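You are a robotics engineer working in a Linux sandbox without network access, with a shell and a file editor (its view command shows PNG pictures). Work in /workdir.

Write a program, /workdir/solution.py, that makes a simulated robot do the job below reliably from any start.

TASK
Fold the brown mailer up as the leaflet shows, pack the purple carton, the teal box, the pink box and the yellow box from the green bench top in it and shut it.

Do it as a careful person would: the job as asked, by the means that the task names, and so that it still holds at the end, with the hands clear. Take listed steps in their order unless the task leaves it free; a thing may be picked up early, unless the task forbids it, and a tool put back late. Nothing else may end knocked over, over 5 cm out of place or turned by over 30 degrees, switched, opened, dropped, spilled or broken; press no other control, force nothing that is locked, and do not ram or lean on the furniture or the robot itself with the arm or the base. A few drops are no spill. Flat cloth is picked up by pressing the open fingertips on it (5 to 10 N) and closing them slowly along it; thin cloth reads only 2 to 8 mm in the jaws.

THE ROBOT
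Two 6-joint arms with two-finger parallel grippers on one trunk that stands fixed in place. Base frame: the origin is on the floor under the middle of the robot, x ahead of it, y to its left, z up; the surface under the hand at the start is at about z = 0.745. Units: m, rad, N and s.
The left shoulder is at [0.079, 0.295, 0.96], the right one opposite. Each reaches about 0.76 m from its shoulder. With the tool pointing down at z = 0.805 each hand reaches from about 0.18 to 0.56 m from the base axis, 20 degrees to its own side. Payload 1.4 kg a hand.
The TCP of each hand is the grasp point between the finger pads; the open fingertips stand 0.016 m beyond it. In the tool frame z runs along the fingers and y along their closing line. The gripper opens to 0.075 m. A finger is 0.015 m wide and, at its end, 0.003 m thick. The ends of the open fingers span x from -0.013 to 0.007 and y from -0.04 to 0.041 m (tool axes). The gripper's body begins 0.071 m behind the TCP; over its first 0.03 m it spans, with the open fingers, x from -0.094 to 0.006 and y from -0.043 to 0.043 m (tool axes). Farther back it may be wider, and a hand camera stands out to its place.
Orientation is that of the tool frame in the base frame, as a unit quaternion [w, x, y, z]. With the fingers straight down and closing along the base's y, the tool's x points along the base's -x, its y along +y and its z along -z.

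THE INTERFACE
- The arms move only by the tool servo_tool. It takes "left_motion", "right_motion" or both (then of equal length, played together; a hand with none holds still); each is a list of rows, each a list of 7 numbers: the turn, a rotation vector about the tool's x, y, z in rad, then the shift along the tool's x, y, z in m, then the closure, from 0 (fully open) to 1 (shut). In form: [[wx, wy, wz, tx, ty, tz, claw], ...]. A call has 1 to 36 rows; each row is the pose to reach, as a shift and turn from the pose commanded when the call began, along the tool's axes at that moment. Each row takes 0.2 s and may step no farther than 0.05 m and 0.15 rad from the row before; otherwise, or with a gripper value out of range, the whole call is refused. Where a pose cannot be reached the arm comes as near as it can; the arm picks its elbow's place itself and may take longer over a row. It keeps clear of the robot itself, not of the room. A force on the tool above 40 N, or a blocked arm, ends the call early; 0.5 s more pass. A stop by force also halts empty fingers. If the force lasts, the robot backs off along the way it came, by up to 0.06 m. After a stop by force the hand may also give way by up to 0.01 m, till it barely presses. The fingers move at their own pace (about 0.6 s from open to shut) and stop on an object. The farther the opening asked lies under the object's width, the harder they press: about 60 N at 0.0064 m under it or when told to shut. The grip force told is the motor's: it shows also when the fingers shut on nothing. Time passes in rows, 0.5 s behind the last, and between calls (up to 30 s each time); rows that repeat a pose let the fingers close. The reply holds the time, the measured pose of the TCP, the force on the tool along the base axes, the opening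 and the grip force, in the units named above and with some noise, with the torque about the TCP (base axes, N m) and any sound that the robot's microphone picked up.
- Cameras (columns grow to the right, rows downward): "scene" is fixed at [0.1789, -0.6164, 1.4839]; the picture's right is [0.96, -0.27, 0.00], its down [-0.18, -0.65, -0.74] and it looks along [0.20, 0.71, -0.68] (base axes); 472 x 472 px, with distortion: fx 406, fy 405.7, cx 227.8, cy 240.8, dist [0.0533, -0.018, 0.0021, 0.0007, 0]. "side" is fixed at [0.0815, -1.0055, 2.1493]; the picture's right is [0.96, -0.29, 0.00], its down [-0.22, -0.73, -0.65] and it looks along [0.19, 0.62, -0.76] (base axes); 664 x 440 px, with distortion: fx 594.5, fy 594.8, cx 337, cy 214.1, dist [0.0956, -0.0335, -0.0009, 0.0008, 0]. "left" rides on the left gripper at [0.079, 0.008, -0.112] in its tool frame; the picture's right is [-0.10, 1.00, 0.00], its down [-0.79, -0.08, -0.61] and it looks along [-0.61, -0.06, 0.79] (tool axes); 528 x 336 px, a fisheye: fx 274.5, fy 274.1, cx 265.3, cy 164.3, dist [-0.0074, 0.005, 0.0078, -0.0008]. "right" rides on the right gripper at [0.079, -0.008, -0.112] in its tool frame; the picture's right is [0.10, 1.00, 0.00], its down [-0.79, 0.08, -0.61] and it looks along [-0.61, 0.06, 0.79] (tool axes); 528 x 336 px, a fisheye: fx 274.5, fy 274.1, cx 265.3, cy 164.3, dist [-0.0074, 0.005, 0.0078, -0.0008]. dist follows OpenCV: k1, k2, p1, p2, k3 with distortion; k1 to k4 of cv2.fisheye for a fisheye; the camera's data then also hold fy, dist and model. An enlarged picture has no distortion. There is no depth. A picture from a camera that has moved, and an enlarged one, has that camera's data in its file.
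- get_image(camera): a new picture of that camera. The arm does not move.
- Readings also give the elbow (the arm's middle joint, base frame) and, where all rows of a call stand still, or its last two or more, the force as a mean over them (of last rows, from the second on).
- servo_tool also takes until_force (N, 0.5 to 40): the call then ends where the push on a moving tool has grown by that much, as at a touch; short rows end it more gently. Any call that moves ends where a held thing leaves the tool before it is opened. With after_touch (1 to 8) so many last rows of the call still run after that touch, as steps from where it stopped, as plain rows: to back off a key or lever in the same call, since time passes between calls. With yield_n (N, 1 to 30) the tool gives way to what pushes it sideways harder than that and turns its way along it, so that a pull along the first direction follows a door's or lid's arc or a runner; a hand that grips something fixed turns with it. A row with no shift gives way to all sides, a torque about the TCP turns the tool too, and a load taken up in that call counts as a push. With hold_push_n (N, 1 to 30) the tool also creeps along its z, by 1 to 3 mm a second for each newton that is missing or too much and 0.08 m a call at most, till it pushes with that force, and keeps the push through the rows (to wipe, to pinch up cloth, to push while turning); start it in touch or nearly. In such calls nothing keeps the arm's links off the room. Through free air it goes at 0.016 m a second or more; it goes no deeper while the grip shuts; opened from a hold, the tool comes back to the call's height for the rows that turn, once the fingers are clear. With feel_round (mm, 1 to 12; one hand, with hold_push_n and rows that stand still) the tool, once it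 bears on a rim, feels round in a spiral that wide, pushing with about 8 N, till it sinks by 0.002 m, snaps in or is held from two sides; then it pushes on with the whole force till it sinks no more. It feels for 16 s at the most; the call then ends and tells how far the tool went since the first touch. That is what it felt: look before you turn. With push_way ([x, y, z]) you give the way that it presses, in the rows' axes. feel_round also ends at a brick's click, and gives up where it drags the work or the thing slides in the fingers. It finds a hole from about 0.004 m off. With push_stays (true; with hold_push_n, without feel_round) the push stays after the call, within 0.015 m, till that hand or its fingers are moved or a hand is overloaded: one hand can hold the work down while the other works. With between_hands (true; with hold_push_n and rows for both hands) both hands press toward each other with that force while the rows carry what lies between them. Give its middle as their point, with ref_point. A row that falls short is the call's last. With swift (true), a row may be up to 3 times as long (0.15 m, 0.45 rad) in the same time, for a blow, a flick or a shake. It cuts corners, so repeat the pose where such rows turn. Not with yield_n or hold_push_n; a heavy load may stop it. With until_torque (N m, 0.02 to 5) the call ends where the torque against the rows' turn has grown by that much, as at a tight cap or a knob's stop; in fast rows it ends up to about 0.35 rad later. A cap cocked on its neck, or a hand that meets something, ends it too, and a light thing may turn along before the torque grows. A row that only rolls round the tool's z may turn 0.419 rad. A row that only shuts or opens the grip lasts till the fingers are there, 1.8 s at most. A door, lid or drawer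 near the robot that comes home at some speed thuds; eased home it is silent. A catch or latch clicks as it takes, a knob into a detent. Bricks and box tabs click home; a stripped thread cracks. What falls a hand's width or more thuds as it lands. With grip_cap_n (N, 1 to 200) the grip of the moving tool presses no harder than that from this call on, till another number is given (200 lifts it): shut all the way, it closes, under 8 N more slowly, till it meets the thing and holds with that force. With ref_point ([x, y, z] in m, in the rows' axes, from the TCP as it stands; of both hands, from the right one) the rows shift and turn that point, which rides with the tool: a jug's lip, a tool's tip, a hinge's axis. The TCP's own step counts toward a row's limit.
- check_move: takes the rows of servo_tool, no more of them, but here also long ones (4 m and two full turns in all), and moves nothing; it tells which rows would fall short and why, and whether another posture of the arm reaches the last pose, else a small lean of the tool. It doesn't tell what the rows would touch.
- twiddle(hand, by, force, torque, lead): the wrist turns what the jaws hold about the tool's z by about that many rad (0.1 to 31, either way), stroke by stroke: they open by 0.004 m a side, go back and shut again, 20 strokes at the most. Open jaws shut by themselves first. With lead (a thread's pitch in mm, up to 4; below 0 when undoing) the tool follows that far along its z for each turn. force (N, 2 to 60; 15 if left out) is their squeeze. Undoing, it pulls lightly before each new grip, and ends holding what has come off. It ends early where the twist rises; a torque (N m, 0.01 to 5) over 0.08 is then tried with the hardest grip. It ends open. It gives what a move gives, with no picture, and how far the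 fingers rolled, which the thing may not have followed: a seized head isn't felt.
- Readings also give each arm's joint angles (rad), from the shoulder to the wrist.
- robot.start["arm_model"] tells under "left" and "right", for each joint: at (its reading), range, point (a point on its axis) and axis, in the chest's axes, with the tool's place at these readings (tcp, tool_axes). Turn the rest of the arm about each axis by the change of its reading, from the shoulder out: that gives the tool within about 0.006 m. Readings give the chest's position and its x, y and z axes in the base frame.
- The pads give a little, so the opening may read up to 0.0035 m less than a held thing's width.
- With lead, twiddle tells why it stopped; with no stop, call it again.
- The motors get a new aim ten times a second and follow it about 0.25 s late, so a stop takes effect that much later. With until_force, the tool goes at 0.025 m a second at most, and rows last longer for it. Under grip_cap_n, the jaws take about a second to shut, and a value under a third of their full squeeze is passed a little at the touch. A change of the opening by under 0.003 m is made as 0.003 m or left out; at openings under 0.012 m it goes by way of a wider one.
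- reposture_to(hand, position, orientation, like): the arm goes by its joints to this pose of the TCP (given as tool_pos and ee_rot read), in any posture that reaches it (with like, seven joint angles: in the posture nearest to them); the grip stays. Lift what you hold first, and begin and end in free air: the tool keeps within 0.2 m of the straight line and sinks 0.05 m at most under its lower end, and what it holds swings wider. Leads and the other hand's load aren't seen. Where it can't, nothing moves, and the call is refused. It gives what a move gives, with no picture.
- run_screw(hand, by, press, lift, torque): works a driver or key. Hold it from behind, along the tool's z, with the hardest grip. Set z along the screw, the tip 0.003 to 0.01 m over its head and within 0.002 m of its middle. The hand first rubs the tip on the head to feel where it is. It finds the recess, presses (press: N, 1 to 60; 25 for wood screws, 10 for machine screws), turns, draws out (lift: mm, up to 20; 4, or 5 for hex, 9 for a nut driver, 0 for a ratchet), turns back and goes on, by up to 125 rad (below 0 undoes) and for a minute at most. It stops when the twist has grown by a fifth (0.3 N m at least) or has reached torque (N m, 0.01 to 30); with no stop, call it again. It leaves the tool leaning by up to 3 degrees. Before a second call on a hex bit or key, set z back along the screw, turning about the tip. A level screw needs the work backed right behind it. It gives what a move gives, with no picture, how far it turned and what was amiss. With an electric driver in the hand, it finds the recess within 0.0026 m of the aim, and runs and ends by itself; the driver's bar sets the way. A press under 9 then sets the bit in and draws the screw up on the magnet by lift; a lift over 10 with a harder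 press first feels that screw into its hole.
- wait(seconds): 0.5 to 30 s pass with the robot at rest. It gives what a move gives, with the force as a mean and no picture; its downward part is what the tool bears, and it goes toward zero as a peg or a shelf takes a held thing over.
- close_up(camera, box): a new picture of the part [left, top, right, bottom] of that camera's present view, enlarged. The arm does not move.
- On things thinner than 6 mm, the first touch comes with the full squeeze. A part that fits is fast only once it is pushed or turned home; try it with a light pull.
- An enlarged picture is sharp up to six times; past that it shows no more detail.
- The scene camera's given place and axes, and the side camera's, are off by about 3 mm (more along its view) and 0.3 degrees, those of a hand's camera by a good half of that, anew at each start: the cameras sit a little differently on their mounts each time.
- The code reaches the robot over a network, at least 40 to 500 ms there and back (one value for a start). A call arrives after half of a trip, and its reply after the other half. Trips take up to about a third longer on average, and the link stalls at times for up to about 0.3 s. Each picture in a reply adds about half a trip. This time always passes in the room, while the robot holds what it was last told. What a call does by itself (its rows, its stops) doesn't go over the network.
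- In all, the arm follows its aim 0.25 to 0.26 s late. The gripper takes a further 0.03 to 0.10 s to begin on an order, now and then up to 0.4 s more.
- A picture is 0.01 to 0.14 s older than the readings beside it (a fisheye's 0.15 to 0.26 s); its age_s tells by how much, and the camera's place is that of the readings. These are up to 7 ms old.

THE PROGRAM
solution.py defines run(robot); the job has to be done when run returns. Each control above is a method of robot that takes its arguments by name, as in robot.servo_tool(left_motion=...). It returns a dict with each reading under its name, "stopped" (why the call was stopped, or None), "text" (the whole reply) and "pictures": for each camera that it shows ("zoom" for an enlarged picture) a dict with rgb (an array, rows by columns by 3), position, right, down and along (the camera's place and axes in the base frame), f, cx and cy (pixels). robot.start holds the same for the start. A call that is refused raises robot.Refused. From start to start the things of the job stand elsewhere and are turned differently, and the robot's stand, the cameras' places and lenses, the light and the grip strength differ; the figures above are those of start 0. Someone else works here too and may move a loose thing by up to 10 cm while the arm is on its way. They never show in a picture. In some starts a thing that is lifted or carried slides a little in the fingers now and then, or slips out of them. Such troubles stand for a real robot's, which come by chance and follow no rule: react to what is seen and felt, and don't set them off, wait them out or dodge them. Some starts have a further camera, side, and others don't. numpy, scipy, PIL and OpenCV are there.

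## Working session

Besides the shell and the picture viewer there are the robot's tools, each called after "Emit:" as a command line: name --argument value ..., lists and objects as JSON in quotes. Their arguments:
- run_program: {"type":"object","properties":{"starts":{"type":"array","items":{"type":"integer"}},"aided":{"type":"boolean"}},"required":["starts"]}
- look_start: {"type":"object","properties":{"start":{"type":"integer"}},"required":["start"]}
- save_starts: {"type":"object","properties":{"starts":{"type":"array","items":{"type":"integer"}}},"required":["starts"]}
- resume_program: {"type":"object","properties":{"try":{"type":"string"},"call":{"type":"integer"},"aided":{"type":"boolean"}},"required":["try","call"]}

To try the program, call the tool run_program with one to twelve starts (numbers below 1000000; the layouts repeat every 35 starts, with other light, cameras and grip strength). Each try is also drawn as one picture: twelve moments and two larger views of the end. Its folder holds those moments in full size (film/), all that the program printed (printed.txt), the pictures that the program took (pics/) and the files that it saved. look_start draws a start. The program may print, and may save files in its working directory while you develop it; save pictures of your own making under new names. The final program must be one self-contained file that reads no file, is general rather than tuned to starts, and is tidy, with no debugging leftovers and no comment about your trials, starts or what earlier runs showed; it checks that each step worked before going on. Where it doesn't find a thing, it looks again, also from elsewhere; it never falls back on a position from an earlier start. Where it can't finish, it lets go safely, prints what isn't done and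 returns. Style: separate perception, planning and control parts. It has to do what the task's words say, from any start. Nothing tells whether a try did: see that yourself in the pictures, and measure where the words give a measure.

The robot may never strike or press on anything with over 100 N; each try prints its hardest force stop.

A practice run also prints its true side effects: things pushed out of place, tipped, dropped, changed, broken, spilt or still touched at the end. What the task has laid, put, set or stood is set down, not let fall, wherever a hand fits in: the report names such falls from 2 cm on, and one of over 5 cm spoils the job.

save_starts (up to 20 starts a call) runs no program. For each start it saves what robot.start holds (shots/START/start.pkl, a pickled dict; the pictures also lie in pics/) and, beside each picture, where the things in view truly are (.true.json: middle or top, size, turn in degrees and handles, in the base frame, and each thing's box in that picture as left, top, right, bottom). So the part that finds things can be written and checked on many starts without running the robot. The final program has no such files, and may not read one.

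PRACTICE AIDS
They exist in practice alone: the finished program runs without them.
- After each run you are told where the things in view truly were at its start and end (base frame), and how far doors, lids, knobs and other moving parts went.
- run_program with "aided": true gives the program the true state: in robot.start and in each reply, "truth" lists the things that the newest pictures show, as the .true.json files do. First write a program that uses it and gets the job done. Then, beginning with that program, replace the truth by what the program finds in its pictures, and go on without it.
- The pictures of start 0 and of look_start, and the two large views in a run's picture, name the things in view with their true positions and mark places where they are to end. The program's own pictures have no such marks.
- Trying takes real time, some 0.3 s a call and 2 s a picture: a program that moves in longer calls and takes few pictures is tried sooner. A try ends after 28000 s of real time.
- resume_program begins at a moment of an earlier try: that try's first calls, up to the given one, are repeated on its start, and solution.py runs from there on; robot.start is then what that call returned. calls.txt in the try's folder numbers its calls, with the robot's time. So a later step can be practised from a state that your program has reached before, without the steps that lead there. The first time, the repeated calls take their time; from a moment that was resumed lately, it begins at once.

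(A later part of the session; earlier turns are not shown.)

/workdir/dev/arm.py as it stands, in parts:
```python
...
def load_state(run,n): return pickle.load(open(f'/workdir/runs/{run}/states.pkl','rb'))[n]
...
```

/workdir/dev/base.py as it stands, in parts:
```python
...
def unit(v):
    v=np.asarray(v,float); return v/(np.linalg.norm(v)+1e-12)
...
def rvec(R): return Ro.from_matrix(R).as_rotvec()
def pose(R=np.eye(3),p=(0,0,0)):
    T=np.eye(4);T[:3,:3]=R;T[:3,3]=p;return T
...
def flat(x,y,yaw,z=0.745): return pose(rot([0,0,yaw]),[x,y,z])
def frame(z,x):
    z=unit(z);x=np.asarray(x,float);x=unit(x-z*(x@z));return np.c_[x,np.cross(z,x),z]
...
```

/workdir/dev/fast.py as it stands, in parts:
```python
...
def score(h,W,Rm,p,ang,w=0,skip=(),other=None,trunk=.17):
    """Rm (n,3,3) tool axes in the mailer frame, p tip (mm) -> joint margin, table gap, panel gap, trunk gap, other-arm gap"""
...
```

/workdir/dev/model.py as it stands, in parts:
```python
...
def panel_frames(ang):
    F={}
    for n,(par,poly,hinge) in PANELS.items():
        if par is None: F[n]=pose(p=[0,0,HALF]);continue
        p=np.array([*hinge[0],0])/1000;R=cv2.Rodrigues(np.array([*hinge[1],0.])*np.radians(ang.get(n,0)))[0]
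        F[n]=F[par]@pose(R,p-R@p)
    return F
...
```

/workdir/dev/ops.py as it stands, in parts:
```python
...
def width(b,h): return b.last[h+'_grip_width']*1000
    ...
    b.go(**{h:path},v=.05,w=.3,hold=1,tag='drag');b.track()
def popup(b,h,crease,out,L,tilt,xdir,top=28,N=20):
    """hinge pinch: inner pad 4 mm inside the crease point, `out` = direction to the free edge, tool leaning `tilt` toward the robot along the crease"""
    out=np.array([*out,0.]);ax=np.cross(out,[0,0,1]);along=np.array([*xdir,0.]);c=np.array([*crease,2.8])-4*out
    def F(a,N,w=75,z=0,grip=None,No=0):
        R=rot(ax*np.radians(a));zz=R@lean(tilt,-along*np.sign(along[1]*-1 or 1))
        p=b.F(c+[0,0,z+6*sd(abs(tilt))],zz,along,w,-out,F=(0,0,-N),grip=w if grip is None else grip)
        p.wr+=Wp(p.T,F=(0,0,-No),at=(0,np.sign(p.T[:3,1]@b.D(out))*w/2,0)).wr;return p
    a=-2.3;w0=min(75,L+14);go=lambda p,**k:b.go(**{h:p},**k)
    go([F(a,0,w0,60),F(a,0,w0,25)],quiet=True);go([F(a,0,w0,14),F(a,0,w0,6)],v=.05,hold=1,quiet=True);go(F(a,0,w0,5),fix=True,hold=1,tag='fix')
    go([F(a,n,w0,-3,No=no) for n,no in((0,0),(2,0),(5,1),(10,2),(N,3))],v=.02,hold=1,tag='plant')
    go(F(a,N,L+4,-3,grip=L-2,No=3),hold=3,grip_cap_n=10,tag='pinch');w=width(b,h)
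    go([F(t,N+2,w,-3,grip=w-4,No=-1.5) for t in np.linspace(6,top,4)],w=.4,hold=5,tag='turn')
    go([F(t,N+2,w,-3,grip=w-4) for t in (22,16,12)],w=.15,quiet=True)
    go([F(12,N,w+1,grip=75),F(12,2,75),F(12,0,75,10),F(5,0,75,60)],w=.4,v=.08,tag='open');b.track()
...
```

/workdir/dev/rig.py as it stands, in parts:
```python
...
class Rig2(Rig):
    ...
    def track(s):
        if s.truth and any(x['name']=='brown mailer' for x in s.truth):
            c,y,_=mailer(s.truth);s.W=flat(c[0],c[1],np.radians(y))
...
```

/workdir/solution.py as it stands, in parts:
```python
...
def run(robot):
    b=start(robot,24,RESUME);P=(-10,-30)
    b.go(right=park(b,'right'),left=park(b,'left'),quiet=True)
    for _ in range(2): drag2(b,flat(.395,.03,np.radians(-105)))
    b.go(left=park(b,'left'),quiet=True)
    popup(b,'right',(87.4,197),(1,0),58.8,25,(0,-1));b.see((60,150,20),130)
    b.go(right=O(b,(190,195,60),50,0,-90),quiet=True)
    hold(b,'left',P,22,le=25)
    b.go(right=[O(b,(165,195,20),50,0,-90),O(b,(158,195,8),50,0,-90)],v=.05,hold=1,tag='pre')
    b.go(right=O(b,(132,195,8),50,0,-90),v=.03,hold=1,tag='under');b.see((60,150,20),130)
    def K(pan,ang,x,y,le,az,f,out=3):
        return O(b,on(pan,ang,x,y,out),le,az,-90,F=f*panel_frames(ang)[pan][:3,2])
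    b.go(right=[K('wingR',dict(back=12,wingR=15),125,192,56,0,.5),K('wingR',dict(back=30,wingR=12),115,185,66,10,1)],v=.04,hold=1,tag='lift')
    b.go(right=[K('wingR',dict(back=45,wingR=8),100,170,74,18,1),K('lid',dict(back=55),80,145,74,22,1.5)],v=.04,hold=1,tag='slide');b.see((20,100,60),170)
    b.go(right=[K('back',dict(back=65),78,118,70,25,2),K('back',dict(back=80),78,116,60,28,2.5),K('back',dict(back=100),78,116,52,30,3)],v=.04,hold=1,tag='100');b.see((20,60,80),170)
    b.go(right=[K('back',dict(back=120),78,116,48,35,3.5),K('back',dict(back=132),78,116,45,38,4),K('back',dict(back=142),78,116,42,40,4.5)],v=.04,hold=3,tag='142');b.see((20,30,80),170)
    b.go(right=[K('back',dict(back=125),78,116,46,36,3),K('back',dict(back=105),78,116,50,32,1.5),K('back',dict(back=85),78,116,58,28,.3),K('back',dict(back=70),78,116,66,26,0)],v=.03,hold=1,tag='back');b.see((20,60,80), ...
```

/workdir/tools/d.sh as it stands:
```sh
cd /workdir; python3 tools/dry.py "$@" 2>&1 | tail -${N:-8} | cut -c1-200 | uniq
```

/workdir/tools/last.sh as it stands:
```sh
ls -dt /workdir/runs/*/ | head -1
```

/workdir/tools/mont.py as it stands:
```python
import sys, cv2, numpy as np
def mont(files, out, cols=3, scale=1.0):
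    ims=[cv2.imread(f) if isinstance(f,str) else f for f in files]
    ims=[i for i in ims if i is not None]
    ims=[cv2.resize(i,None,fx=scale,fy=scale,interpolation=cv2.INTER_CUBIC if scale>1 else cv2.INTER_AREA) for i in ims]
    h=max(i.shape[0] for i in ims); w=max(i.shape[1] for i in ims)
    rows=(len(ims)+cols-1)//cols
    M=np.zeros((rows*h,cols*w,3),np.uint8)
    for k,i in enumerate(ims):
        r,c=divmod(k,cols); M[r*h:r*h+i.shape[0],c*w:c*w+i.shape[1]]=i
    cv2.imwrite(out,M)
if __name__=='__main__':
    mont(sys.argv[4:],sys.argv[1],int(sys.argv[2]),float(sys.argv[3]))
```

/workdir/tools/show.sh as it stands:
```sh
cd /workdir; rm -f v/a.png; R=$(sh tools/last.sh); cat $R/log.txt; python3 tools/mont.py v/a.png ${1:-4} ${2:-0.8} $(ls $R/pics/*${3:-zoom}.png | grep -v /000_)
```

Emit:
resume_program --try "026_start24" --call 1 --aided true

```text
start 24: the program ran to its end; ended at 39 s after 14 calls; force stops 0; side effects: post valve on the floor; post box lid is still touched; picture: runs/036_start24/film.png
truly, at the start (base frame, m): brown mailer middle [0.458, -0.006, 0.746], turned -87.0 degrees; purple carton middle [0.341, -0.218, 0.759], turned -82.0 degrees; brown mailer inside top [0.462, -0.006, 0.748], turned -87.0 degrees; teal box middle [0.63, -0.205, 0.753], turned -29.0 degrees; pink box middle [0.526, 0.39, 0.753], turned -1.0 degrees; yellow box middle [0.625, 0.235, 0.753], turned 108.0 degrees; brown mailer right front ear middle [0.373, -0.132, 0.746], turned to -0.0 degrees (shut 90.0, open 0.0); brown mailer front wall middle [0.366, -0.011, 0.746], turned to 0.0 degrees (shut 90.0, open 0.0); brown mailer right outer wall middle [0.465, -0.139, 0.746], turned to -0.0 degrees (shut 90.0, open 0.0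); brown mailer right wall top middle [0.467, -0.176, 0.746], turned to 0.0 degrees (shut 90.0, open 0.0); brown mailer left front ear middle [0.36, 0.11, 0.746], turned to -0.0 degrees (shut 90.0, open 0.0); brown mailer right inner wall middle [0.469, -0.213, 0.746], turned to 0.0 degrees (shut 90.0, open 0.0); brown mailer left outer wall middle [0.451, 0.126, 0.746], turned to -0.0 degrees (shut 90.0, open 0.0); brown mailer right back ear middle [0.556, -0.123, 0.746], turned to 0.0 degrees (shut 90.0, open 0.0); brown mailer back wall middle [0.551, -0.001, 0.746], turned to -0.0 degrees (shut 90.0, open 0.0); brown mailer left inner wall middle [0.447, 0.2, 0.746], turned to 0.0 degrees (shut 90.0, open 0.0)
truly, at the end (base frame, m): brown mailer middle [0.397, 0.026, 0.747], turned -103.0 degrees; purple carton middle [0.258, -0.278, 0.014], turned -144.0 degrees; brown mailer inside top [0.401, 0.025, 0.748], turned -103.0 degrees; teal box middle [0.63, -0.205, 0.753], turned -29.0 degrees; pink box middle [0.526, 0.39, 0.753], turned -1.0 degrees; yellow box middle [0.625, 0.235, 0.753], turned 108.0 degrees; brown mailer right lid wing middle [0.552, -0.125, 0.746], turned to 0.0 degrees (shut 90.0, open 0.0); brown mailer right back ear middle [0.459, -0.113, 0.747], turned to 0.0 degrees (shut 90.0, open 0.0); brown mailer lid middle [0.577, -0.015, 0.746], turned to 0.0 degrees (shut 90.0, open 0.0); brown mailer tuck flap middle [0.662, -0.035, 0.747], turned to 0.0 degrees (shut 90.0, open 0.0); brown mailer back wall middle [0.488, 0.005, 0.747], turned to -0.0 degrees (shut 90.0, open 0.0); brown mailer right outer wall middle [0.367, -0.103, 0.747], turned to 0.0 degrees (shut 90.0, open 0.0); brown mailer right wall top middle [0.359, -0.139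, 0.747], turned to 0.4 degrees (shut 90.0, open 0.0); brown mailer right inner wall middle [0.351, -0.175, 0.747], turned to 0.3 degrees (shut 90.0, open 0.0); brown mailer left front ear middle [0.335, 0.165, 0.747], turned to 0.0 degrees (shut 90.0, open 0.0); brown mailer left lid wing middle [0.602, 0.094, 0.747], turned to 0.0 degrees (shut 90.0, open 0.0)
truly, parts that move: brown mailer right front ear turns from 90 (shut) to 0 (open) degrees: -0 at the start, -0 to -0 on the way, 0 at the end; brown mailer front wall turns from 90 (shut) to 0 (open) degrees: 0 at the start, 0 to 0.1 on the way, 0.1 at the end; brown mailer right outer wall turns from 90 (shut) to 0 (open) degrees: -0 at the start, -0 to -0 on the way, 0 at the end; brown mailer right wall top turns from 90 (shut) to 0 (open) degrees: 0 at the start, 0 to 0.4 on the way, 0.4 at the end; brown mailer left front ear turns from 90 (shut) to 0 (open) degrees: -0 at the start, -0 to -0 on the way, 0 at the end; brown mailer right inner wall turns from 90 (shut) to 0 (open) degrees: 0 at the start, 0 to 0.3 on the way, 0.3 at the end; brown mailer left outer wall turns from 90 (shut) to 0 (open) degrees: -0 at the start, -0 to -0 on the way, -0 at the end; brown mailer right back ear turns from 90 (shut) to 0 (open) degrees: 0 at the start, 0 to 0 on the way, 0 at the end
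```

```bash
cd /workdir; sh tools/show.sh 3 0.8 2>&1 | cut -c1-260
```

```text
#4 plant2 l(-131 0 4) e(-1 0 3) r(0 0 -1) F(0.2 0.0 -9.1) R(1 0 13) w0.0 r(128 1 1) e(-2 1 -0) r(0 0 1) F(0.4 -0.4 -7.6) R(1 -1 12) w0.0 | [0.458, -0.006, 0.746] -87.0 0 
#5 drag2 l(-130 -2 4) e(-0 -2 3) r(-0 1 -1) F(-2.0 -2.8 -9.9) R(4 8 8) w0.0 r(130 1 3) e(0 1 2) r(1 0 -1) F(-0.8 -4.0 -8.9) R(-3 8 7) w0.0 | [0.406, 0.02, 0.746] -99.0 0 
#6 up l(-131 4 59) e(-1 4 -1) r(1 1 -1) F(0.3 -0.7 0.6) R(1 -1 -4) w0.0 r(130 5 61) e(-0 5 1) r(1 0 -1) F(-0.2 -1.0 0.1) R(0 0 -4) w0.0 | [0.406, 0.02, 0.747] -99.0 0  heard: thud
#8 plant2 l(-130 3 4) e(-0 3 3) r(0 1 -1) F(0.3 0.4 -10.9) R(-1 -1 14) w0.0 r(134 4 2) e(4 4 1) r(1 -1 -0) F(-0.6 -0.6 -8.5) R(-1 -1 14) w0.0 | [0.406, 0.02, 0.746] -99.0 0 
#9 drag2 l(-130 2 4) e(-0 2 3) r(0 1 -1) F(-3.7 0.6 -10.4) R(5 1 16) w0.0 r(132 6 4) e(2 6 3) r(2 -0 -1) F(-1.5 -4.7 -8.8) R(-2 8 7) w0.0 | [0.398, 0.026, 0.746] -103.0 0 
#10 up l(-133 4 60) e(-3 3 -0) r(1 1 -1) F(0.6 -1.0 1.4) R(1 -1 -4) w0.0 r(130 5 61) e(-0 5 1) r(2 -0 -1) F(-0.4 -0.9 -0.5) R(-0 -0 -3) w0.0 
#14 fix r(118 200 12) e(-2 3 3) r(0 0 0) F(-0.0 0.2 -0.8) R(-1 0 2) w72.6 
#15 plant r(119 195 0) e(-0 0 0) r(0 0 0) F(1.6 -2.7 6.0) R(3 -3 6) w72.4 | [0.397, 0.026, 0.746] -103.0 0 
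stopped in row 9 (right hand): the arm was blocked (hand on something outside); the commanded pose is now the measured one
ls: cannot access '/workdir/runs/036_start24//pics/*zoom.png': No such file or directory
Traceback (most recent call last):
  File "/workdir/tools/mont.py", line 13, in <module>
    mont(sys.argv[4:],sys.argv[1],int(sys.argv[2]),float(sys.argv[3]))
    ~~~~^^^^^^^^^^^^^^^^^^^^^^^^^^^^^^^^^^^^^^^^^^^^^^^^^^^^^^^^^^^^^^
  File "/workdir/tools/mont.py", line 6, in mont
    h=max(i.shape[0] for i in ims); w=max(i.shape[1] for i in ims)
ValueError: max() iterable argument is empty
```

View /workdir/v/a.png

```text
The path /workdir/v/a.png does not exist. Please provide a valid path.
```

```bash
cd /workdir; cat > /tmp/b.py <<'E'
import sys,glob; sys.path.insert(0,'/workdir/dev')
from ops import *
res=[]
for f in sorted(glob.glob('/workdir/runs/*/states.pkl')):
    S=pickle.load(open(f,'rb'))
    for n,s in S.items():
        for h in H:
            k=KIN[h];qc=k.ik(s['C'][h],s['qd'][h])[0];d=qc-s['qd'][h];T=k.fk(s['qd'][h])
            res.append((round(np.linalg.norm((s['C'][h]-T)[:3,3])*1000),round(np.linalg.norm(rvec(s['C'][h][:3,:3]@T[:3,:3].T)),2),f[14:17],n,d.round(2)))
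for r in sorted(res,key=lambda r:-r[0])[:4]: print(r)
for r in sorted(res,key=lambda r:-np.abs(r[4]).max())[:4]: print(r)
s=load_state('036_start24',14);q=s['qd']['right'];k=KIN['right'];T,Jm=k.jac(q);wr=Wp(T@pose(p=TIP),F=(0,0,-23),at=(0,0,0)).wr;d=Jm.T@wr*(1/KP+FLEX);print(q,d,(k.fk(q+d)-T)[:3,3])
E
python3 /tmp/b.py; grep -l blocked runs/*/log.txt runs/*/printed.txt
```

```text
(123, np.float64(0.39), '028', 47, array([ 0.01,  0.12,  0.07,  0.2 , -0.02,  0.02]))
(108, np.float64(0.33), '029', 5, array([-0.01,  0.15,  0.09,  0.04, -0.16,  0.04]))
(106, np.float64(0.36), '026', 5, array([-0.01,  0.16,  0.05,  0.12, -0.14, -0.  ]))
(102, np.float64(0.31), '028', 35, array([-0.01,  0.12,  0.06,  0.07,  0.2 , -0.02]))
(65, np.float64(0.2), '018', 17, array([ 0.01,  0.05,  0.04, -0.28,  0.  , -0.03]))
(63, np.float64(0.18), '019', 8, array([ 0.01,  0.06,  0.05, -0.27, -0.01, -0.03]))
(63, np.float64(0.18), '019', 14, array([ 0.01,  0.06,  0.05, -0.27, -0.01, -0.03]))
(63, np.float64(0.18), '019', 20, array([ 0.01,  0.06,  0.05, -0.27, -0.01, -0.03]))
[0.3736 0.8529 1.4511 0.3233 1.7943 0.5641] [ 0.      0.1601  0.0984  0.2342 -0.0389 -0.0106] [-0.1245 -0.0422 -0.1008]
runs/036_start24/log.txt
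runs/006_start21/printed.txt
```

```bash
cd /workdir; sed -i "s/top=28,N=20)/top=28,N=12,cap=6)/; s/grip_cap_n=10,tag='pinch'/grip_cap_n=cap,tag='pinch'/; s/(10,2),(N,3))\]/(8,1.5),(N,2))]/; s/grip=L-2,No=3),hold=3/grip=L-2,No=2),hold=6/" dev/ops.py; sed -i -e "s/^RESUME=.*/RESUME=('036_start24',10)/" -e "s/^    for _ in range(2): drag2.*/    b.W=flat(.397,.026,np.radians(-103))/" -e "/right=park(b,'right'),left/d" -e "s/hold(b,'left',P,22/hold(b,'left',P,18/" solution.py; sh tools/d.sh 24
```

```text
#34 back r(78 83 53) e(-0 -0 -0) r(-0 -0 0) F(0.0 0.0 0.0) R(0 0 0) w0.0 
```

Emit:
resume_program --try "036_start24" --call 10 --aided true

```text
start 24: the program ran to its end; ended at 85 s after 25 calls; force stops 0; side effects: post valve on the floor; post box is still touched; picture: runs/037_start24/film.png
truly, at the start (base frame, m): brown mailer middle [0.458, -0.006, 0.746], turned -87.0 degrees; purple carton middle [0.341, -0.218, 0.759], turned -82.0 degrees; brown mailer inside top [0.462, -0.006, 0.748], turned -87.0 degrees; teal box middle [0.63, -0.205, 0.753], turned -29.0 degrees; pink box middle [0.526, 0.39, 0.753], turned -1.0 degrees; yellow box middle [0.625, 0.235, 0.753], turned 108.0 degrees; brown mailer right front ear middle [0.373, -0.132, 0.746], turned to -0.0 degrees (shut 90.0, open 0.0); brown mailer front wall middle [0.366, -0.011, 0.746], turned to 0.0 degrees (shut 90.0, open 0.0); brown mailer right outer wall middle [0.465, -0.139, 0.746], turned to -0.0 degrees (shut 90.0, open 0.0); brown mailer right wall top middle [0.467, -0.176, 0.746], turned to 0.0 degrees (shut 90.0, open 0.0); brown mailer left front ear middle [0.36, 0.11, 0.746], turned to -0.0 degrees (shut 90.0, open 0.0); brown mailer right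 inner wall middle [0.469, -0.213, 0.746], turned to 0.0 degrees (shut 90.0, open 0.0); brown mailer left outer wall middle [0.451, 0.126, 0.746], turned to -0.0 degrees (shut 90.0, open 0.0); brown mailer right back ear middle [0.556, -0.123, 0.746], turned to 0.0 degrees (shut 90.0, open 0.0); brown mailer back wall middle [0.551, -0.001, 0.746], turned to -0.0 degrees (shut 90.0, open 0.0); brown mailer left inner wall middle [0.447, 0.2, 0.746], turned to 0.0 degrees (shut 90.0, open 0.0)
truly, at the end (base frame, m): brown mailer middle [0.398, 0.025, 0.746], turned -103.0 degrees; purple carton middle [0.258, -0.278, 0.014], turned -144.0 degrees; brown mailer inside top [0.401, 0.024, 0.748], turned -103.0 degrees; teal box middle [0.63, -0.205, 0.753], turned -29.0 degrees; pink box middle [0.526, 0.39, 0.753], turned -1.0 degrees; yellow box middle [0.625, 0.235, 0.753], turned 108.0 degrees; brown mailer front wall middle [0.307, 0.046, 0.747], turned to 0.1 degrees (shut 90.0, open 0.0); brown mailer right back ear middle [0.459, -0.114, 0.747], turned to 0.2 degrees (shut 90.0, open 0.0); brown mailer back wall middle [0.488, 0.003, 0.746], turned to -0.0 degrees (shut 90.0, open 0.0); brown mailer right lid wing middle [0.551, -0.127, 0.75], turned to 8.5 degrees (shut 90.0, open 0.0); brown mailer right outer wall middle [0.367, -0.104, 0.747], turned to 0.0 degrees (shut 90.0, open 0.0); brown mailer left front ear middle [0.336, 0.164, 0.747], turned to 0.0 degrees (shut 90.0, open 0.0); brown mailer left outer wall middle [0.428, 0.154, 0.747], turned to 0.1 degrees (shut 90.0, open 0.0); brown mailer right wall top middle [0.358, -0.14, 0.747], turned to 0.4 degrees (shut 90.0, open 0.0); brown mailer right front ear middle [0.28, -0.072, 0.747], turned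 to 0.0 degrees (shut 90.0, open 0.0); brown mailer lid middle [0.577, -0.018, 0.746], turned to -0.0 degrees (shut 90.0, open 0.0)
truly, parts that move: brown mailer right front ear turns from 90 (shut) to 0 (open) degrees: -0 at the start, -0 to -0 on the way, 0 at the end; brown mailer front wall turns from 90 (shut) to 0 (open) degrees: 0 at the start, 0 to 0.1 on the way, 0.1 at the end; brown mailer right outer wall turns from 90 (shut) to 0 (open) degrees: -0 at the start, -0 to 0.1 on the way, 0 at the end; brown mailer right wall top turns from 90 (shut) to 0 (open) degrees: 0 at the start, 0 to 0.4 on the way, 0.4 at the end; brown mailer left front ear turns from 90 (shut) to 0 (open) degrees: -0 at the start, -0 to -0 on the way, 0 at the end; brown mailer right inner wall turns from 90 (shut) to 0 (open) degrees: 0 at the start, 0 to 0.3 on the way, 0.3 at the end; brown mailer left outer wall turns from 90 (shut) to 0 (open) degrees: -0 at the start, -0 to 0.1 on the way, 0.1 at the end; brown mailer right back ear turns from 90 (shut) to 0 (open) degrees: 0 at the start, 0 to 0.2 on the way, 0.2 at the end
```

```bash
cd /workdir; sh tools/show.sh 3 0.8 2>&1 | cut -c1-260
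```

```text
#14 fix r(116 198 11) e(-4 1 2) r(0 0 1) F(0.3 0.4 -0.8) R(1 0 3) w72.6 | [0.398, 0.026, 0.746] -103.0 0 
#15 plant r(114 194 -1) e(-6 -3 -2) r(-0 0 2) F(2.4 -0.8 -13.3) R(-3 2 17) w72.4 | [0.397, 0.026, 0.747] -103.0 0 
#16 pinch r(112 192 0) e(-3 -5 -1) r(-1 0 -0) F(1.6 -0.0 -14.5) R(3 -2 14) w59.8 | [0.397, 0.025, 0.747] -104.0 0 
#17 turn r(82 224 45) e(-28 27 28) r(8 6 1) F(3.1 -1.3 -17.0) R(4 -3 18) w55.9 | [0.397, 0.025, 0.747] -104.0 0 Rlid_wing=29.5
#19 open r(118 200 68) e(-2 3 -1) r(0 -0 0) F(0.1 0.1 -0.7) R(-7 7 -0) w75.0 | [0.397, 0.025, 0.747] -103.0 0 Rlid_wing=8.3
#23 hold l(-7 -34 3) e(3 -4 1) r(-1 -0 0) F(-0.4 0.4 -20.4) R(-3 -2 26) w74.8 | [0.397, 0.025, 0.746] -103.0 0 Rlid_wing=8.3
#24 pre r(159 193 5) e(1 -2 -3) r(-0 -0 -0) F(0.1 -0.1 0.7) R(2 -3 2) w0.2 
#25 under r(131 196 9) e(-1 1 1) r(0 -0 0) F(0.4 -0.1 0.5) R(2 -10 3) w0.2 
#27 lift r(112 165 73) e(-4 -2 8) r(-0 1 0) F(0.6 -0.1 0.1) R(1 -10 2) w0.2 | [0.397, 0.025, 0.746] -103.0 0 Rlid_wing=8.4
#28 slide r(77 107 73) e(-3 -5 4) r(-1 1 0) F(0.8 -0.3 0.2) R(-0 -0 -2) w0.2 | [0.398, 0.025, 0.746] -103.0 0 Rlid_wing=8.4
#30 100 r(80 35 56) e(2 -18 -3) r(-5 -2 1) F(0.3 0.1 0.2) R(-2 9 -3) w0.2 
#32 142 r(89 -1 23) e(11 -18 -17) r(-3 -3 1) F(0.6 -0.1 1.0) R(-4 9 -4) w0.2 | [0.398, 0.025, 0.746] -103.0 0 
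#34 back r(78 84 55) e(0 1 2) r(0 0 0) F(-0.5 0.0 -0.4) R(1 -10 3) w0.2 | [0.398, 0.025, 0.746] -103.0 0 Rlid_wing=8.4
```

View /workdir/v/a.png

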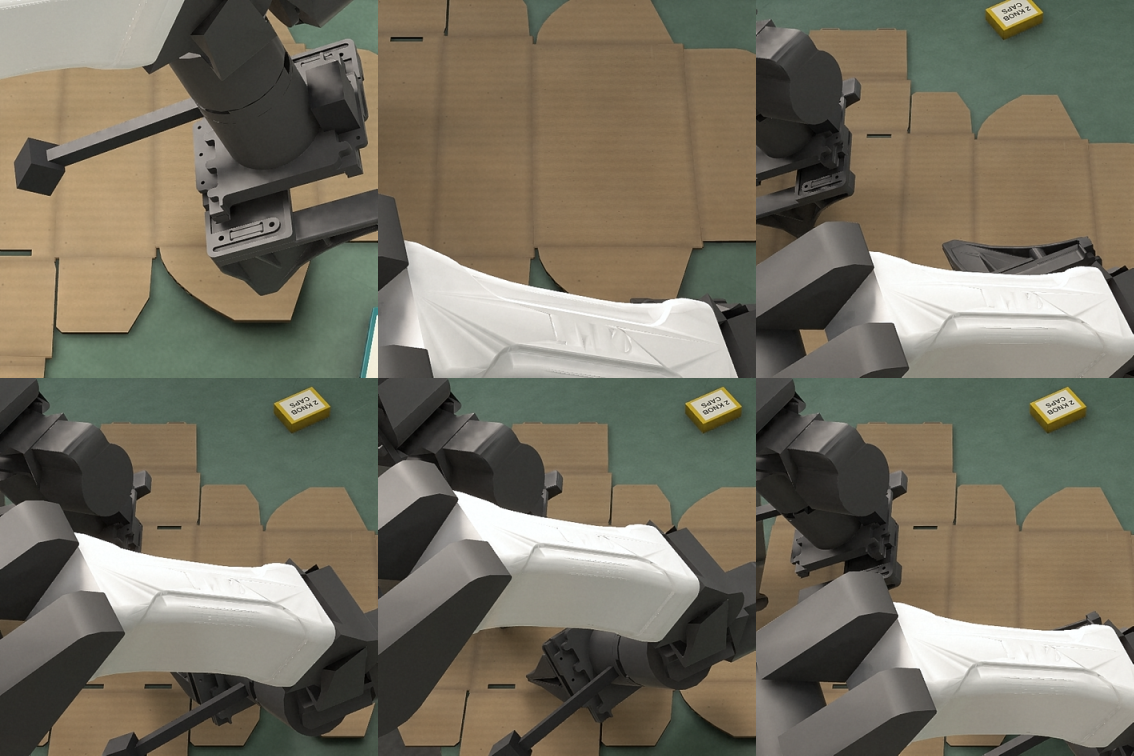

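```bash
cd /workdir; cp solution.py /tmp/back2.py; cat > /tmp/b.py <<'E'
import sys,glob; sys.path.insert(0,'/workdir/dev')
from ops import *
S=pickle.load(open('/workdir/runs/037_start24/states.pkl','rb'));k=KIN['right']
for n in(15,16,17,18):
    s=S[n];qc=k.ik(s['C']['right'],s['qd']['right'])[0];print(n,s['qd']['right'],qc,s['way']['right'],s['wr']['right'].round(2))
E
python3 /tmp/b.py; sed -n 14,20p runs/037_start24/calls.txt; ls runs/037_start24/film runs/037_start24/pics
```

```text
15 [0.3744 0.8659 1.463  0.2987 1.7946 0.5649] [0.383  0.9905 1.5411 0.4316 1.7777 0.517 ] [ 1.  1.  1. -1. -1. -1.] [  0.     0.   -14.    -0.34   0.19   0.  ]
16 [0.3832 0.8755 1.4433 0.3105 1.7979 0.5733] [0.3919 1.0002 1.4834 0.493  1.8175 0.5712] [ 1.  1. -1.  1.  1.  1.] [  0.     0.   -14.    -0.29   0.18   0.  ]
17 [0.5366 1.343  0.5172 1.1368 2.2286 0.6418] [0.5453 1.4571 0.5419 1.1881 2.1584 0.6654] [ 1.  1. -1.  1.  1.  1.] [  0.     0.   -12.5   -0.3    0.17   0.  ]
18 [0.4622 1.0151 1.1398 0.6292 2.0116 0.5877] [0.4557 1.0843 1.2143 0.7063 1.9428 0.5535] [-1. -1.  1. -1. -1. -1.] [  0.     0.   -14.    -0.33   0.19   0.  ]
14 35.5 s servo_tool
15 38.1 s servo_tool
16 40.6 s servo_tool
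17 44.3 s servo_tool
18 47.5 s servo_tool
19 50.1 s servo_tool
20 50.5 s close_up
runs/037_start24/film:
00_0s.png
01_6s.png
02_18s.png
03_25s.png
04_32s.png
05_38s.png
06_50s.png
07_57s.png
08_62s.png
09_68s.png
10_84s.png
11_85s.png

runs/037_start24/pics:
029_zoom.json
029_zoom.png
037_zoom.json
037_zoom.png
041_zoom.json
041_zoom.png
044_zoom.json
044_zoom.png
046_zoom.json
046_zoom.png
049_zoom.json
049_zoom.png
```

```bash
cd /workdir; cat > /tmp/a.py <<'E'
import sys; sys.path.insert(0,'/workdir/dev')
from ops import *
def pin(h,W,crease,out,L,tilt,along,top=38):
    out=np.array([*out,0.]);ax=np.cross(out,[0,0,1]);al=np.array([*along,0.]);Rs=[];ps=[]
    for a in np.linspace(-2,top,6):
        R=rot(ax*np.radians(a));z=R@(-al*sd(tilt)-[0,0,cd(tilt)]);Rs.append(frame(z,al));ps.append(np.array([*crease,3])+R@out*L/2)
    m,tab,gap,tr,og,q,_,_=score(h,W,np.array(Rs),np.array(ps),{},L)
    return f"m{m.min():.2f} q3 {q[:,2].min():.2f} tr{tr.min():.0f} tb{tab.min():.0f}"
for c in [(.38,.0,-105),(.38,0,-120),(.38,.04,-120),(.36,0,-105),(.36,.0,-120),(.36,.04,-120),(.34,.0,-105),(.40,0,-135),(.38,0,-135)]:
    W=flat(c[0],c[1],np.radians(c[2]));print(c,*[pin('right',W,(87,197),(1,0),60,t,(0,-1)) for t in(10,20,30)],sep=' | ')
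print('front')
for c in [(.38,.0,-90),(.42,0,-90),(.45,0,-90),(.42,0,-105),(.42,0,-120),(.42,0,-75),(.45,0,-105)]:
    W=flat(c[0],c[1],np.radians(c[2]));print(c,*[pin(h,W,(x,-59),(0,-1),70,t,al) for h,x,al,t in(('right',60,(1,0),0),('right',60,(1,0),15),('right',60,(-1,0),0),('left',-60,(-1,0),0),('left',-60,(-1,0),15))],sep=' | ')
print('side')
for c in [(.36,.0,-90),(.40,0,-90),(.44,0,-90),(.40,.05,-90)]:
    W=flat(c[0],c[1],np.radians(c[2]));print(c,*[pin('right',W,(173,0),(1,0),68,t,(0,-1)) for t in(0,10,20)],sep=' | ')
E
python3 /tmp/a.py
```

```text
(0.38, 0.0, -105) | m-1.00 q3 0.24 tr124 tb18 | m-1.00 q3 0.24 tr121 tb17 | m0.04 q3 0.53 tr136 tb15
(0.38, 0, -120) | m-1.00 q3 0.24 tr131 tb18 | m-1.00 q3 0.24 tr126 tb17 | m0.18 q3 0.77 tr157 tb15
(0.38, 0.04, -120) | m-1.00 q3 0.24 tr124 tb18 | m-1.00 q3 0.24 tr119 tb17 | m-1.00 q3 0.24 tr112 tb15
(0.36, 0, -105) | m-1.00 q3 0.24 tr123 tb18 | m-1.00 q3 0.24 tr119 tb17 | m0.33 q3 0.81 tr155 tb15
(0.36, 0.0, -120) | m-1.00 q3 0.24 tr129 tb18 | m-0.03 q3 0.57 tr146 tb17 | m0.27 q3 0.98 tr158 tb15
(0.36, 0.04, -120) | m-1.00 q3 0.24 tr122 tb18 | m-1.00 q3 0.24 tr117 tb17 | m0.03 q3 0.63 tr138 tb15
(0.34, 0.0, -105) | m-1.00 q3 0.24 tr121 tb18 | m-0.16 q3 0.32 tr122 tb17 | m0.47 q3 1.00 tr168 tb15
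(0.4, 0, -135) | m-1.00 q3 0.24 tr136 tb18 | m-0.23 q3 0.41 tr141 tb17 | m0.03 q3 0.81 tr162 tb15
(0.38, 0, -135) | m-0.26 q3 0.44 tr147 tb18 | m-0.04 q3 0.80 tr154 tb17 | m0.12 q3 1.01 tr145 tb15
front
(0.38, 0.0, -90) | m0.09 q3 1.14 tr53 tb19 | m0.31 q3 1.40 tr52 tb17 | m-0.24 q3 1.48 tr53 tb19 | m0.09 q3 1.14 tr53 tb19 | m0.31 q3 1.40 tr52 tb17
(0.42, 0, -90) | m-0.12 q3 0.77 tr93 tb19 | m0.15 q3 1.12 tr92 tb17 | m-0.16 q3 1.22 tr93 tb19 | m-0.12 q3 0.77 tr93 tb19 | m0.15 q3 1.12 tr92 tb17
(0.45, 0, -90) | m-1.00 q3 0.24 tr105 tb19 | m-0.02 q3 0.83 tr122 tb17 | m-0.11 q3 0.96 tr123 tb19 | m-1.00 q3 0.24 tr105 tb19 | m-0.02 q3 0.83 tr122 tb17
(0.42, 0, -105) | m0.07 q3 0.96 tr81 tb19 | m0.44 q3 1.36 tr75 tb17 | m-0.54 q3 1.45 tr60 tb19 | m-0.28 q3 0.57 tr91 tb19 | m-0.11 q3 0.84 tr97 tb17
(0.42, 0, -120) | m0.31 q3 1.14 tr70 tb19 | m0.76 q3 1.58 tr56 tb17 | m-0.90 q3 1.66 tr40 tb19 | m-1.00 q3 0.24 tr96 tb19 | m-0.46 q3 0.29 tr112 tb17
(0.42, 0, -75) | m-0.28 q3 0.57 tr91 tb19 | m-0.11 q3 0.84 tr97 tb17 | m-0.12 q3 0.93 tr112 tb19 | m0.07 q3 0.96 tr81 tb19 | m0.44 q3 1.36 tr75 tb17
(0.45, 0, -105) | m-0.14 q3 0.57 tr111 tb19 | m0.30 q3 1.14 tr105 tb17 | m-0.48 q3 1.25 tr90 tb19 | m-1.00 q3 0.24 tr103 tb19 | m-1.00 q3 0.24 tr116 tb17
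side
(0.36, 0.0, -90) | m0.43 q3 1.53 tr80 tb19 | m0.65 q3 1.74 tr59 tb18 | m0.68 q3 1.94 tr42 tb17
(0.4, 0, -90) | m0.34 q3 1.31 tr120 tb19 | m0.60 q3 1.56 tr99 tb18 | m0.80 q3 1.79 tr82 tb17
(0.44, 0, -90) | m0.22 q3 1.01 tr160 tb19 | m0.52 q3 1.34 tr139 tb18 | m0.80 q3 1.62 tr122 tb17
(0.4, 0.05, -90) | m0.16 q3 1.05 tr120 tb19 | m0.42 q3 1.33 tr99 tb18 | m0.68 q3 1.58 tr82 tb17
```

```bash
cd /workdir; cat >> dev/ops.py <<'E'
def pinch_frame(A,B,panel,th,tilt,z0=2.8):
    """tool axes (mailer frame), with tool y along +-(B-A); tilt about the closing line toward the camera side; returns R, u, width"""
    Bt=tf(panel_frames({panel:th})[panel],np.array([*B,0])/1000)*1000;Bt[2]+=1.4;u=Bt-[*A,z0];w=np.linalg.norm(u);u/=w
    return u,w
def pinch_axes(u,tilt,sgn):
    x0=unit(np.cross(u*sgn,[0,0,-1]));z0=np.cross(x0,u*sgn);return frame(z0*cd(tilt)-x0*sd(tilt),x0)
E
cat > /tmp/a.py <<'E'
import sys; sys.path.insert(0,'/workdir/dev')
from ops import *
def pin(h,W,A,B,panel,tilt,sgn,top=42):
    Rs=[];ps=[]
    for a in np.linspace(-2,top,6):
        u,w=pinch_frame(A,B,panel,a,tilt);Rs.append(pinch_axes(u,tilt,sgn));ps.append(np.array([*A,3])+u*w/2)
    m,tab,gap,tr,og,q,_,_=score(h,W,np.array(Rs),np.array(ps),{},w)
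    return f"m{m.min():.2f} q3 {q[:,2].min():.2f} tr{tr.min():.0f}"
for c in [(.38,.03,-90),(.38,.03,-105),(.41,.03,-105),(.41,.0,-105),(.41,.03,-120)]:
    W=flat(c[0],c[1],np.radians(c[2]))
    for A,B in(((80,178),(130,220.6)),((80,170),(122,223.4)),((81,185),(146,205))):
        print(c,A,B,*[pin('right',W,A,B,'wingR',t,-1) for t in(10,20,30)],sep=' | ')
print(pinch_axes(np.array([1.,0,0]),20,-1))
E
python3 /tmp/a.py
```

```text
(0.38, 0.03, -90) | (80, 178) | (130, 220.6) | m-1.00 q3 0.24 tr121 | m0.18 q3 0.67 tr163 | m0.68 q3 1.17 tr195
(0.38, 0.03, -90) | (80, 170) | (122, 223.4) | m-1.00 q3 0.24 tr127 | m0.12 q3 0.61 tr159 | m0.62 q3 1.11 tr191
(0.38, 0.03, -90) | (81, 185) | (146, 205) | m-1.00 q3 0.24 tr109 | m-0.13 q3 0.36 tr116 | m0.63 q3 1.11 tr172
(0.38, 0.03, -105) | (80, 178) | (130, 220.6) | m0.30 q3 0.78 tr172 | m0.76 q3 1.25 tr203 | m1.08 q3 1.56 tr202
(0.38, 0.03, -105) | (80, 170) | (122, 223.4) | m0.28 q3 0.77 tr173 | m0.74 q3 1.23 tr203 | m1.05 q3 1.53 tr206
(0.38, 0.03, -105) | (81, 185) | (146, 205) | m-1.00 q3 0.24 tr116 | m0.21 q3 0.70 tr147 | m0.72 q3 1.21 tr184
(0.41, 0.03, -105) | (80, 178) | (130, 220.6) | m-1.00 q3 0.24 tr130 | m0.50 q3 0.99 tr188 | m0.88 q3 1.37 tr209
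(0.41, 0.03, -105) | (80, 170) | (122, 223.4) | m-1.00 q3 0.24 tr139 | m0.47 q3 0.96 tr186 | m0.85 q3 1.33 tr209
(0.41, 0.03, -105) | (81, 185) | (146, 205) | m-1.00 q3 0.24 tr119 | m-1.00 q3 0.24 tr117 | m0.51 q3 0.99 tr168
(0.41, 0.0, -105) | (80, 178) | (130, 220.6) | m-1.00 q3 0.24 tr145 | m0.59 q3 1.07 tr196 | m0.94 q3 1.42 tr213
(0.41, 0.0, -105) | (80, 170) | (122, 223.4) | m-1.00 q3 0.24 tr144 | m0.56 q3 1.04 tr194 | m0.90 q3 1.39 tr214
(0.41, 0.0, -105) | (81, 185) | (146, 205) | m-1.00 q3 0.24 tr124 | m0.09 q3 0.58 tr145 | m0.68 q3 1.17 tr185
(0.41, 0.03, -120) | (80, 178) | (130, 220.6) | m0.46 q3 0.95 tr178 | m0.87 q3 1.36 tr206 | m1.06 q3 1.65 tr199
(0.41, 0.03, -120) | (80, 170) | (122, 223.4) | m0.59 q3 1.07 tr195 | m0.95 q3 1.43 tr214 | m1.23 q3 1.71 tr205
(0.41, 0.03, -120) | (81, 185) | (146, 205) | m-1.00 q3 0.24 tr124 | m0.04 q3 0.52 tr140 | m0.61 q3 1.09 tr179
[[ 0.     -1.      0.    ]
 [-0.9397  0.      0.342 ]
 [-0.342  -0.     -0.9397]]
```

```bash
cd /workdir; cat >> dev/ops.py <<'E'
def popup(b,h,A,B,panel,tilt,sgn,top=42,N=12,cap=6):
    """hinge pinch: inner pad planted at A on the parent, outer pad on the flap's edge at B"""
    L=pinch_frame(A,B,panel,0,0)[1];w0=min(75,L+14);xo=6*np.clip(tilt/8,-1,1)
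    def F(th,N,w,z=0,grip=None,No=0):
        u=pinch_frame(A,B,panel,max(th,0),0)[0]
        if th<=0: u=unit([u[0],u[1],-2.8/w0])
        R=pinch_axes(u,tilt,sgn);T=b.W@pose(R,(np.array([*A,2.8+z])+u*w/2-R[:,0]*xo)/1000);s=np.sign(R[:,1]@u)
        p=Wp(T,w if grip is None else grip,F=(0,0,-N),at=(xo,-s*w/2,0));p.wr+=Wp(T,F=(0,0,-No),at=(xo,s*w/2,0)).wr;return p
    go=lambda p,**k:b.go(**{h:p},**k)
    go([F(0,0,w0,60),F(0,0,w0,25)],quiet=True);go([F(0,0,w0,14),F(0,0,w0,6)],v=.05,hold=1,quiet=True);go(F(0,0,w0,5),fix=True,hold=1,tag='fix')
    go([F(0,n,w0,-3,No=no) for n,no in((0,0),(2,0),(5,1),(8,1.5),(N,2))],v=.02,hold=1,tag='plant')
    go(F(0,N,L+3,-3,grip=L-5,No=2),hold=6,grip_cap_n=cap,tag='pinch');w=width(b,h)
    go([F(t,N+2,w,-3,grip=w-6,No=-1) for t in np.linspace(6,top,5)],w=.3,hold=3,tag='turn')
    go([F(t,N+2,w,-3,grip=w-6) for t in np.linspace(top,.6*top,3)],w=.15,tag='unturn')
    go([F(.6*top,N,w+1,grip=75),F(.6*top,2,75),F(.6*top,0,75,10),F(.4*top,0,75,60)],w=.4,v=.08,tag='open');b.track()
E
sed -e "s/popup(b,'right',.*/popup(b,'right',(80,180),(130,220.6),'wingR',25,-1)/" /tmp/back2.py > solution.py; sh tools/d.sh 24
```

```text
#33 back r(78 83 53) e(-0 -0 -0) r(-0 -0 0) F(0.0 0.0 0.0) R(0 0 0) w0.0 
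```

Emit:
resume_program --try "036_start24" --call 10 --aided true

```text
start 24: the program ran to its end; ended at 84 s after 24 calls; force stops 0; side effects: post valve on the floor; post box is still touched; picture: runs/038_start24/film.png
truly, at the start (base frame, m): brown mailer middle [0.458, -0.006, 0.746], turned -87.0 degrees; purple carton middle [0.341, -0.218, 0.759], turned -82.0 degrees; brown mailer inside top [0.462, -0.006, 0.748], turned -87.0 degrees; teal box middle [0.63, -0.205, 0.753], turned -29.0 degrees; pink box middle [0.526, 0.39, 0.753], turned -1.0 degrees; yellow box middle [0.625, 0.235, 0.753], turned 108.0 degrees; brown mailer right front ear middle [0.373, -0.132, 0.746], turned to -0.0 degrees (shut 90.0, open 0.0); brown mailer front wall middle [0.366, -0.011, 0.746], turned to 0.0 degrees (shut 90.0, open 0.0); brown mailer right outer wall middle [0.465, -0.139, 0.746], turned to -0.0 degrees (shut 90.0, open 0.0); brown mailer right wall top middle [0.467, -0.176, 0.746], turned to 0.0 degrees (shut 90.0, open 0.0); brown mailer left front ear middle [0.36, 0.11, 0.746], turned to -0.0 degrees (shut 90.0, open 0.0); brown mailer right inner wall middle [0.469, -0.213, 0.746], turned to 0.0 degrees (shut 90.0, open 0.0); brown mailer left outer wall middle [0.451, 0.126, 0.746], turned to -0.0 degrees (shut 90.0, open 0.0); brown mailer right back ear middle [0.556, -0.123, 0.746], turned to 0.0 degrees (shut 90.0, open 0.0); brown mailer back wall middle [0.551, -0.001, 0.746], turned to -0.0 degrees (shut 90.0, open 0.0); brown mailer left inner wall middle [0.447, 0.2, 0.746], turned to 0.0 degrees (shut 90.0, open 0.0)
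truly, at the end (base frame, m): brown mailer middle [0.396, 0.025, 0.746], turned -103.0 degrees; brown mailer inside top [0.4, 0.024, 0.748], turned -103.0 degrees; teal box middle [0.63, -0.205, 0.753], turned -29.0 degrees; pink box middle [0.526, 0.39, 0.753], turned -1.0 degrees; yellow box middle [0.625, 0.235, 0.753], turned 108.0 degrees; brown mailer front wall middle [0.306, 0.047, 0.747], turned to 0.1 degrees (shut 90.0, open 0.0); brown mailer right back ear middle [0.457, -0.114, 0.747], turned to 0.1 degrees (shut 90.0, open 0.0); brown mailer back wall middle [0.486, 0.003, 0.746], turned to -0.0 degrees (shut 90.0, open 0.0); brown mailer right outer wall middle [0.365, -0.104, 0.746], turned to 0.0 degrees (shut 90.0, open 0.0); brown mailer right lid wing middle [0.549, -0.127, 0.747], turned to 0.5 degrees (shut 90.0, open 0.0); brown mailer left front ear middle [0.335, 0.165, 0.747], turned to 0.0 degrees (shut 90.0, open 0.0); brown mailer left outer wall middle [0.427, 0.154, 0.747], turned to 0.1 degrees (shut 90.0, open 0.0); brown mailer right wall top middle [0.356, -0.14, 0.747], turned to 0.4 degrees (shut 90.0, open 0.0); brown mailer right front ear middle [0.278, -0.071, 0.747], turned to 0.0 degrees (shut 90.0, open 0.0); brown mailer lid middle [0.575, -0.018, 0.747], turned to 0.0 degrees (shut 90.0, open 0.0); brown mailer right inner wall middle [0.348, -0.176, 0.747], turned to 0.3 degrees (shut 90.0, open 0.0)
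truly, parts that move: brown mailer right front ear turns from 90 (shut) to 0 (open) degrees: -0 at the start, -0 to -0 on the way, 0 at the end; brown mailer front wall turns from 90 (shut) to 0 (open) degrees: 0 at the start, 0 to 0.1 on the way, 0.1 at the end; brown mailer right outer wall turns from 90 (shut) to 0 (open) degrees: -0 at the start, -0 to -0 on the way, 0 at the end; brown mailer right wall top turns from 90 (shut) to 0 (open) degrees: 0 at the start, 0 to 0.4 on the way, 0.4 at the end; brown mailer left front ear turns from 90 (shut) to 0 (open) degrees: -0 at the start, -0 to -0 on the way, 0 at the end; brown mailer right inner wall turns from 90 (shut) to 0 (open) degrees: 0 at the start, 0 to 0.3 on the way, 0.3 at the end; brown mailer left outer wall turns from 90 (shut) to 0 (open) degrees: -0 at the start, -0 to 0.1 on the way, 0.1 at the end; brown mailer right back ear turns from 90 (shut) to 0 (open) degrees: 0 at the start, 0 to 0.1 on the way, 0.1 at the end
```

```bash
cd /workdir; sh tools/show.sh 3 0.7 2>&1 | cut -c1-260
```

```text
#14 fix r(104 209 11) e(-1 1 2) r(0 0 0) F(-0.1 0.2 -0.6) R(2 -1 3) w74.6 | [0.398, 0.026, 0.746] -103.0 0 
#15 plant r(103 208 -1) e(-3 -0 -2) r(-0 -0 -0) F(1.3 0.6 -14.2) R(-2 2 18) w74.4 | [0.398, 0.026, 0.747] -103.0 0 
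#16 pinch r(102 205 2) e(-0 -0 1) r(1 -0 -1) F(1.4 -0.1 -13.2) R(-0 4 9) w62.7 | [0.398, 0.025, 0.747] -103.0 0 Rlid_wing=1.1
#17 turn r(93 202 16) e(-2 -1 0) r(0 0 0) F(1.4 -0.4 -11.3) R(-5 5 11) w57.2 | [0.398, 0.025, 0.747] -103.0 0 
#18 unturn r(100 201 11) e(2 -3 -1) r(-1 -1 0) F(0.8 0.7 -13.4) R(2 -5 16) w57.4 | [0.396, 0.025, 0.747] -104.0 0 
#19 open r(103 209 71) e(-2 1 -2) r(0 0 -0) F(0.3 -0.4 0.4) R(1 -1 -4) w75.0 | [0.396, 0.026, 0.747] -104.0 0 
#22 hold l(-7 -34 3) e(3 -4 1) r(-1 -0 -0) F(-0.5 0.2 -20.0) R(-4 -2 26) w74.8 | [0.396, 0.025, 0.746] -104.0 0 
#23 pre r(159 192 6) e(1 -3 -2) r(-0 -0 -0) F(0.3 0.1 0.7) R(1 -3 3) w0.2 
#24 under r(131 198 9) e(-1 3 1) r(1 -0 -0) F(0.4 -0.4 0.4) R(3 -8 3) w0.2 
#26 lift r(112 165 73) e(-3 -2 7) r(-0 1 0) F(0.8 -0.4 0.1) R(1 -8 2) w0.2 
#27 slide r(77 110 75) e(-3 -2 6) r(-1 1 0) F(0.8 -0.6 0.0) R(-0 9 -3) w0.2 
#29 100 r(81 33 56) e(3 -20 -3) r(-5 -1 1) F(0.1 0.2 0.2) R(-1 6 -3) w0.2 
#31 142 r(89 -1 24) e(11 -18 -16) r(-3 -4 2) F(0.6 0.2 1.5) R(-4 8 -4) w0.2 | [0.396, 0.025, 0.746] -103.0 0 
#33 back r(78 83 55) e(0 1 2) r(0 0 0) F(-0.8 0.5 -0.3) R(1 -7 2) w0.2 
```

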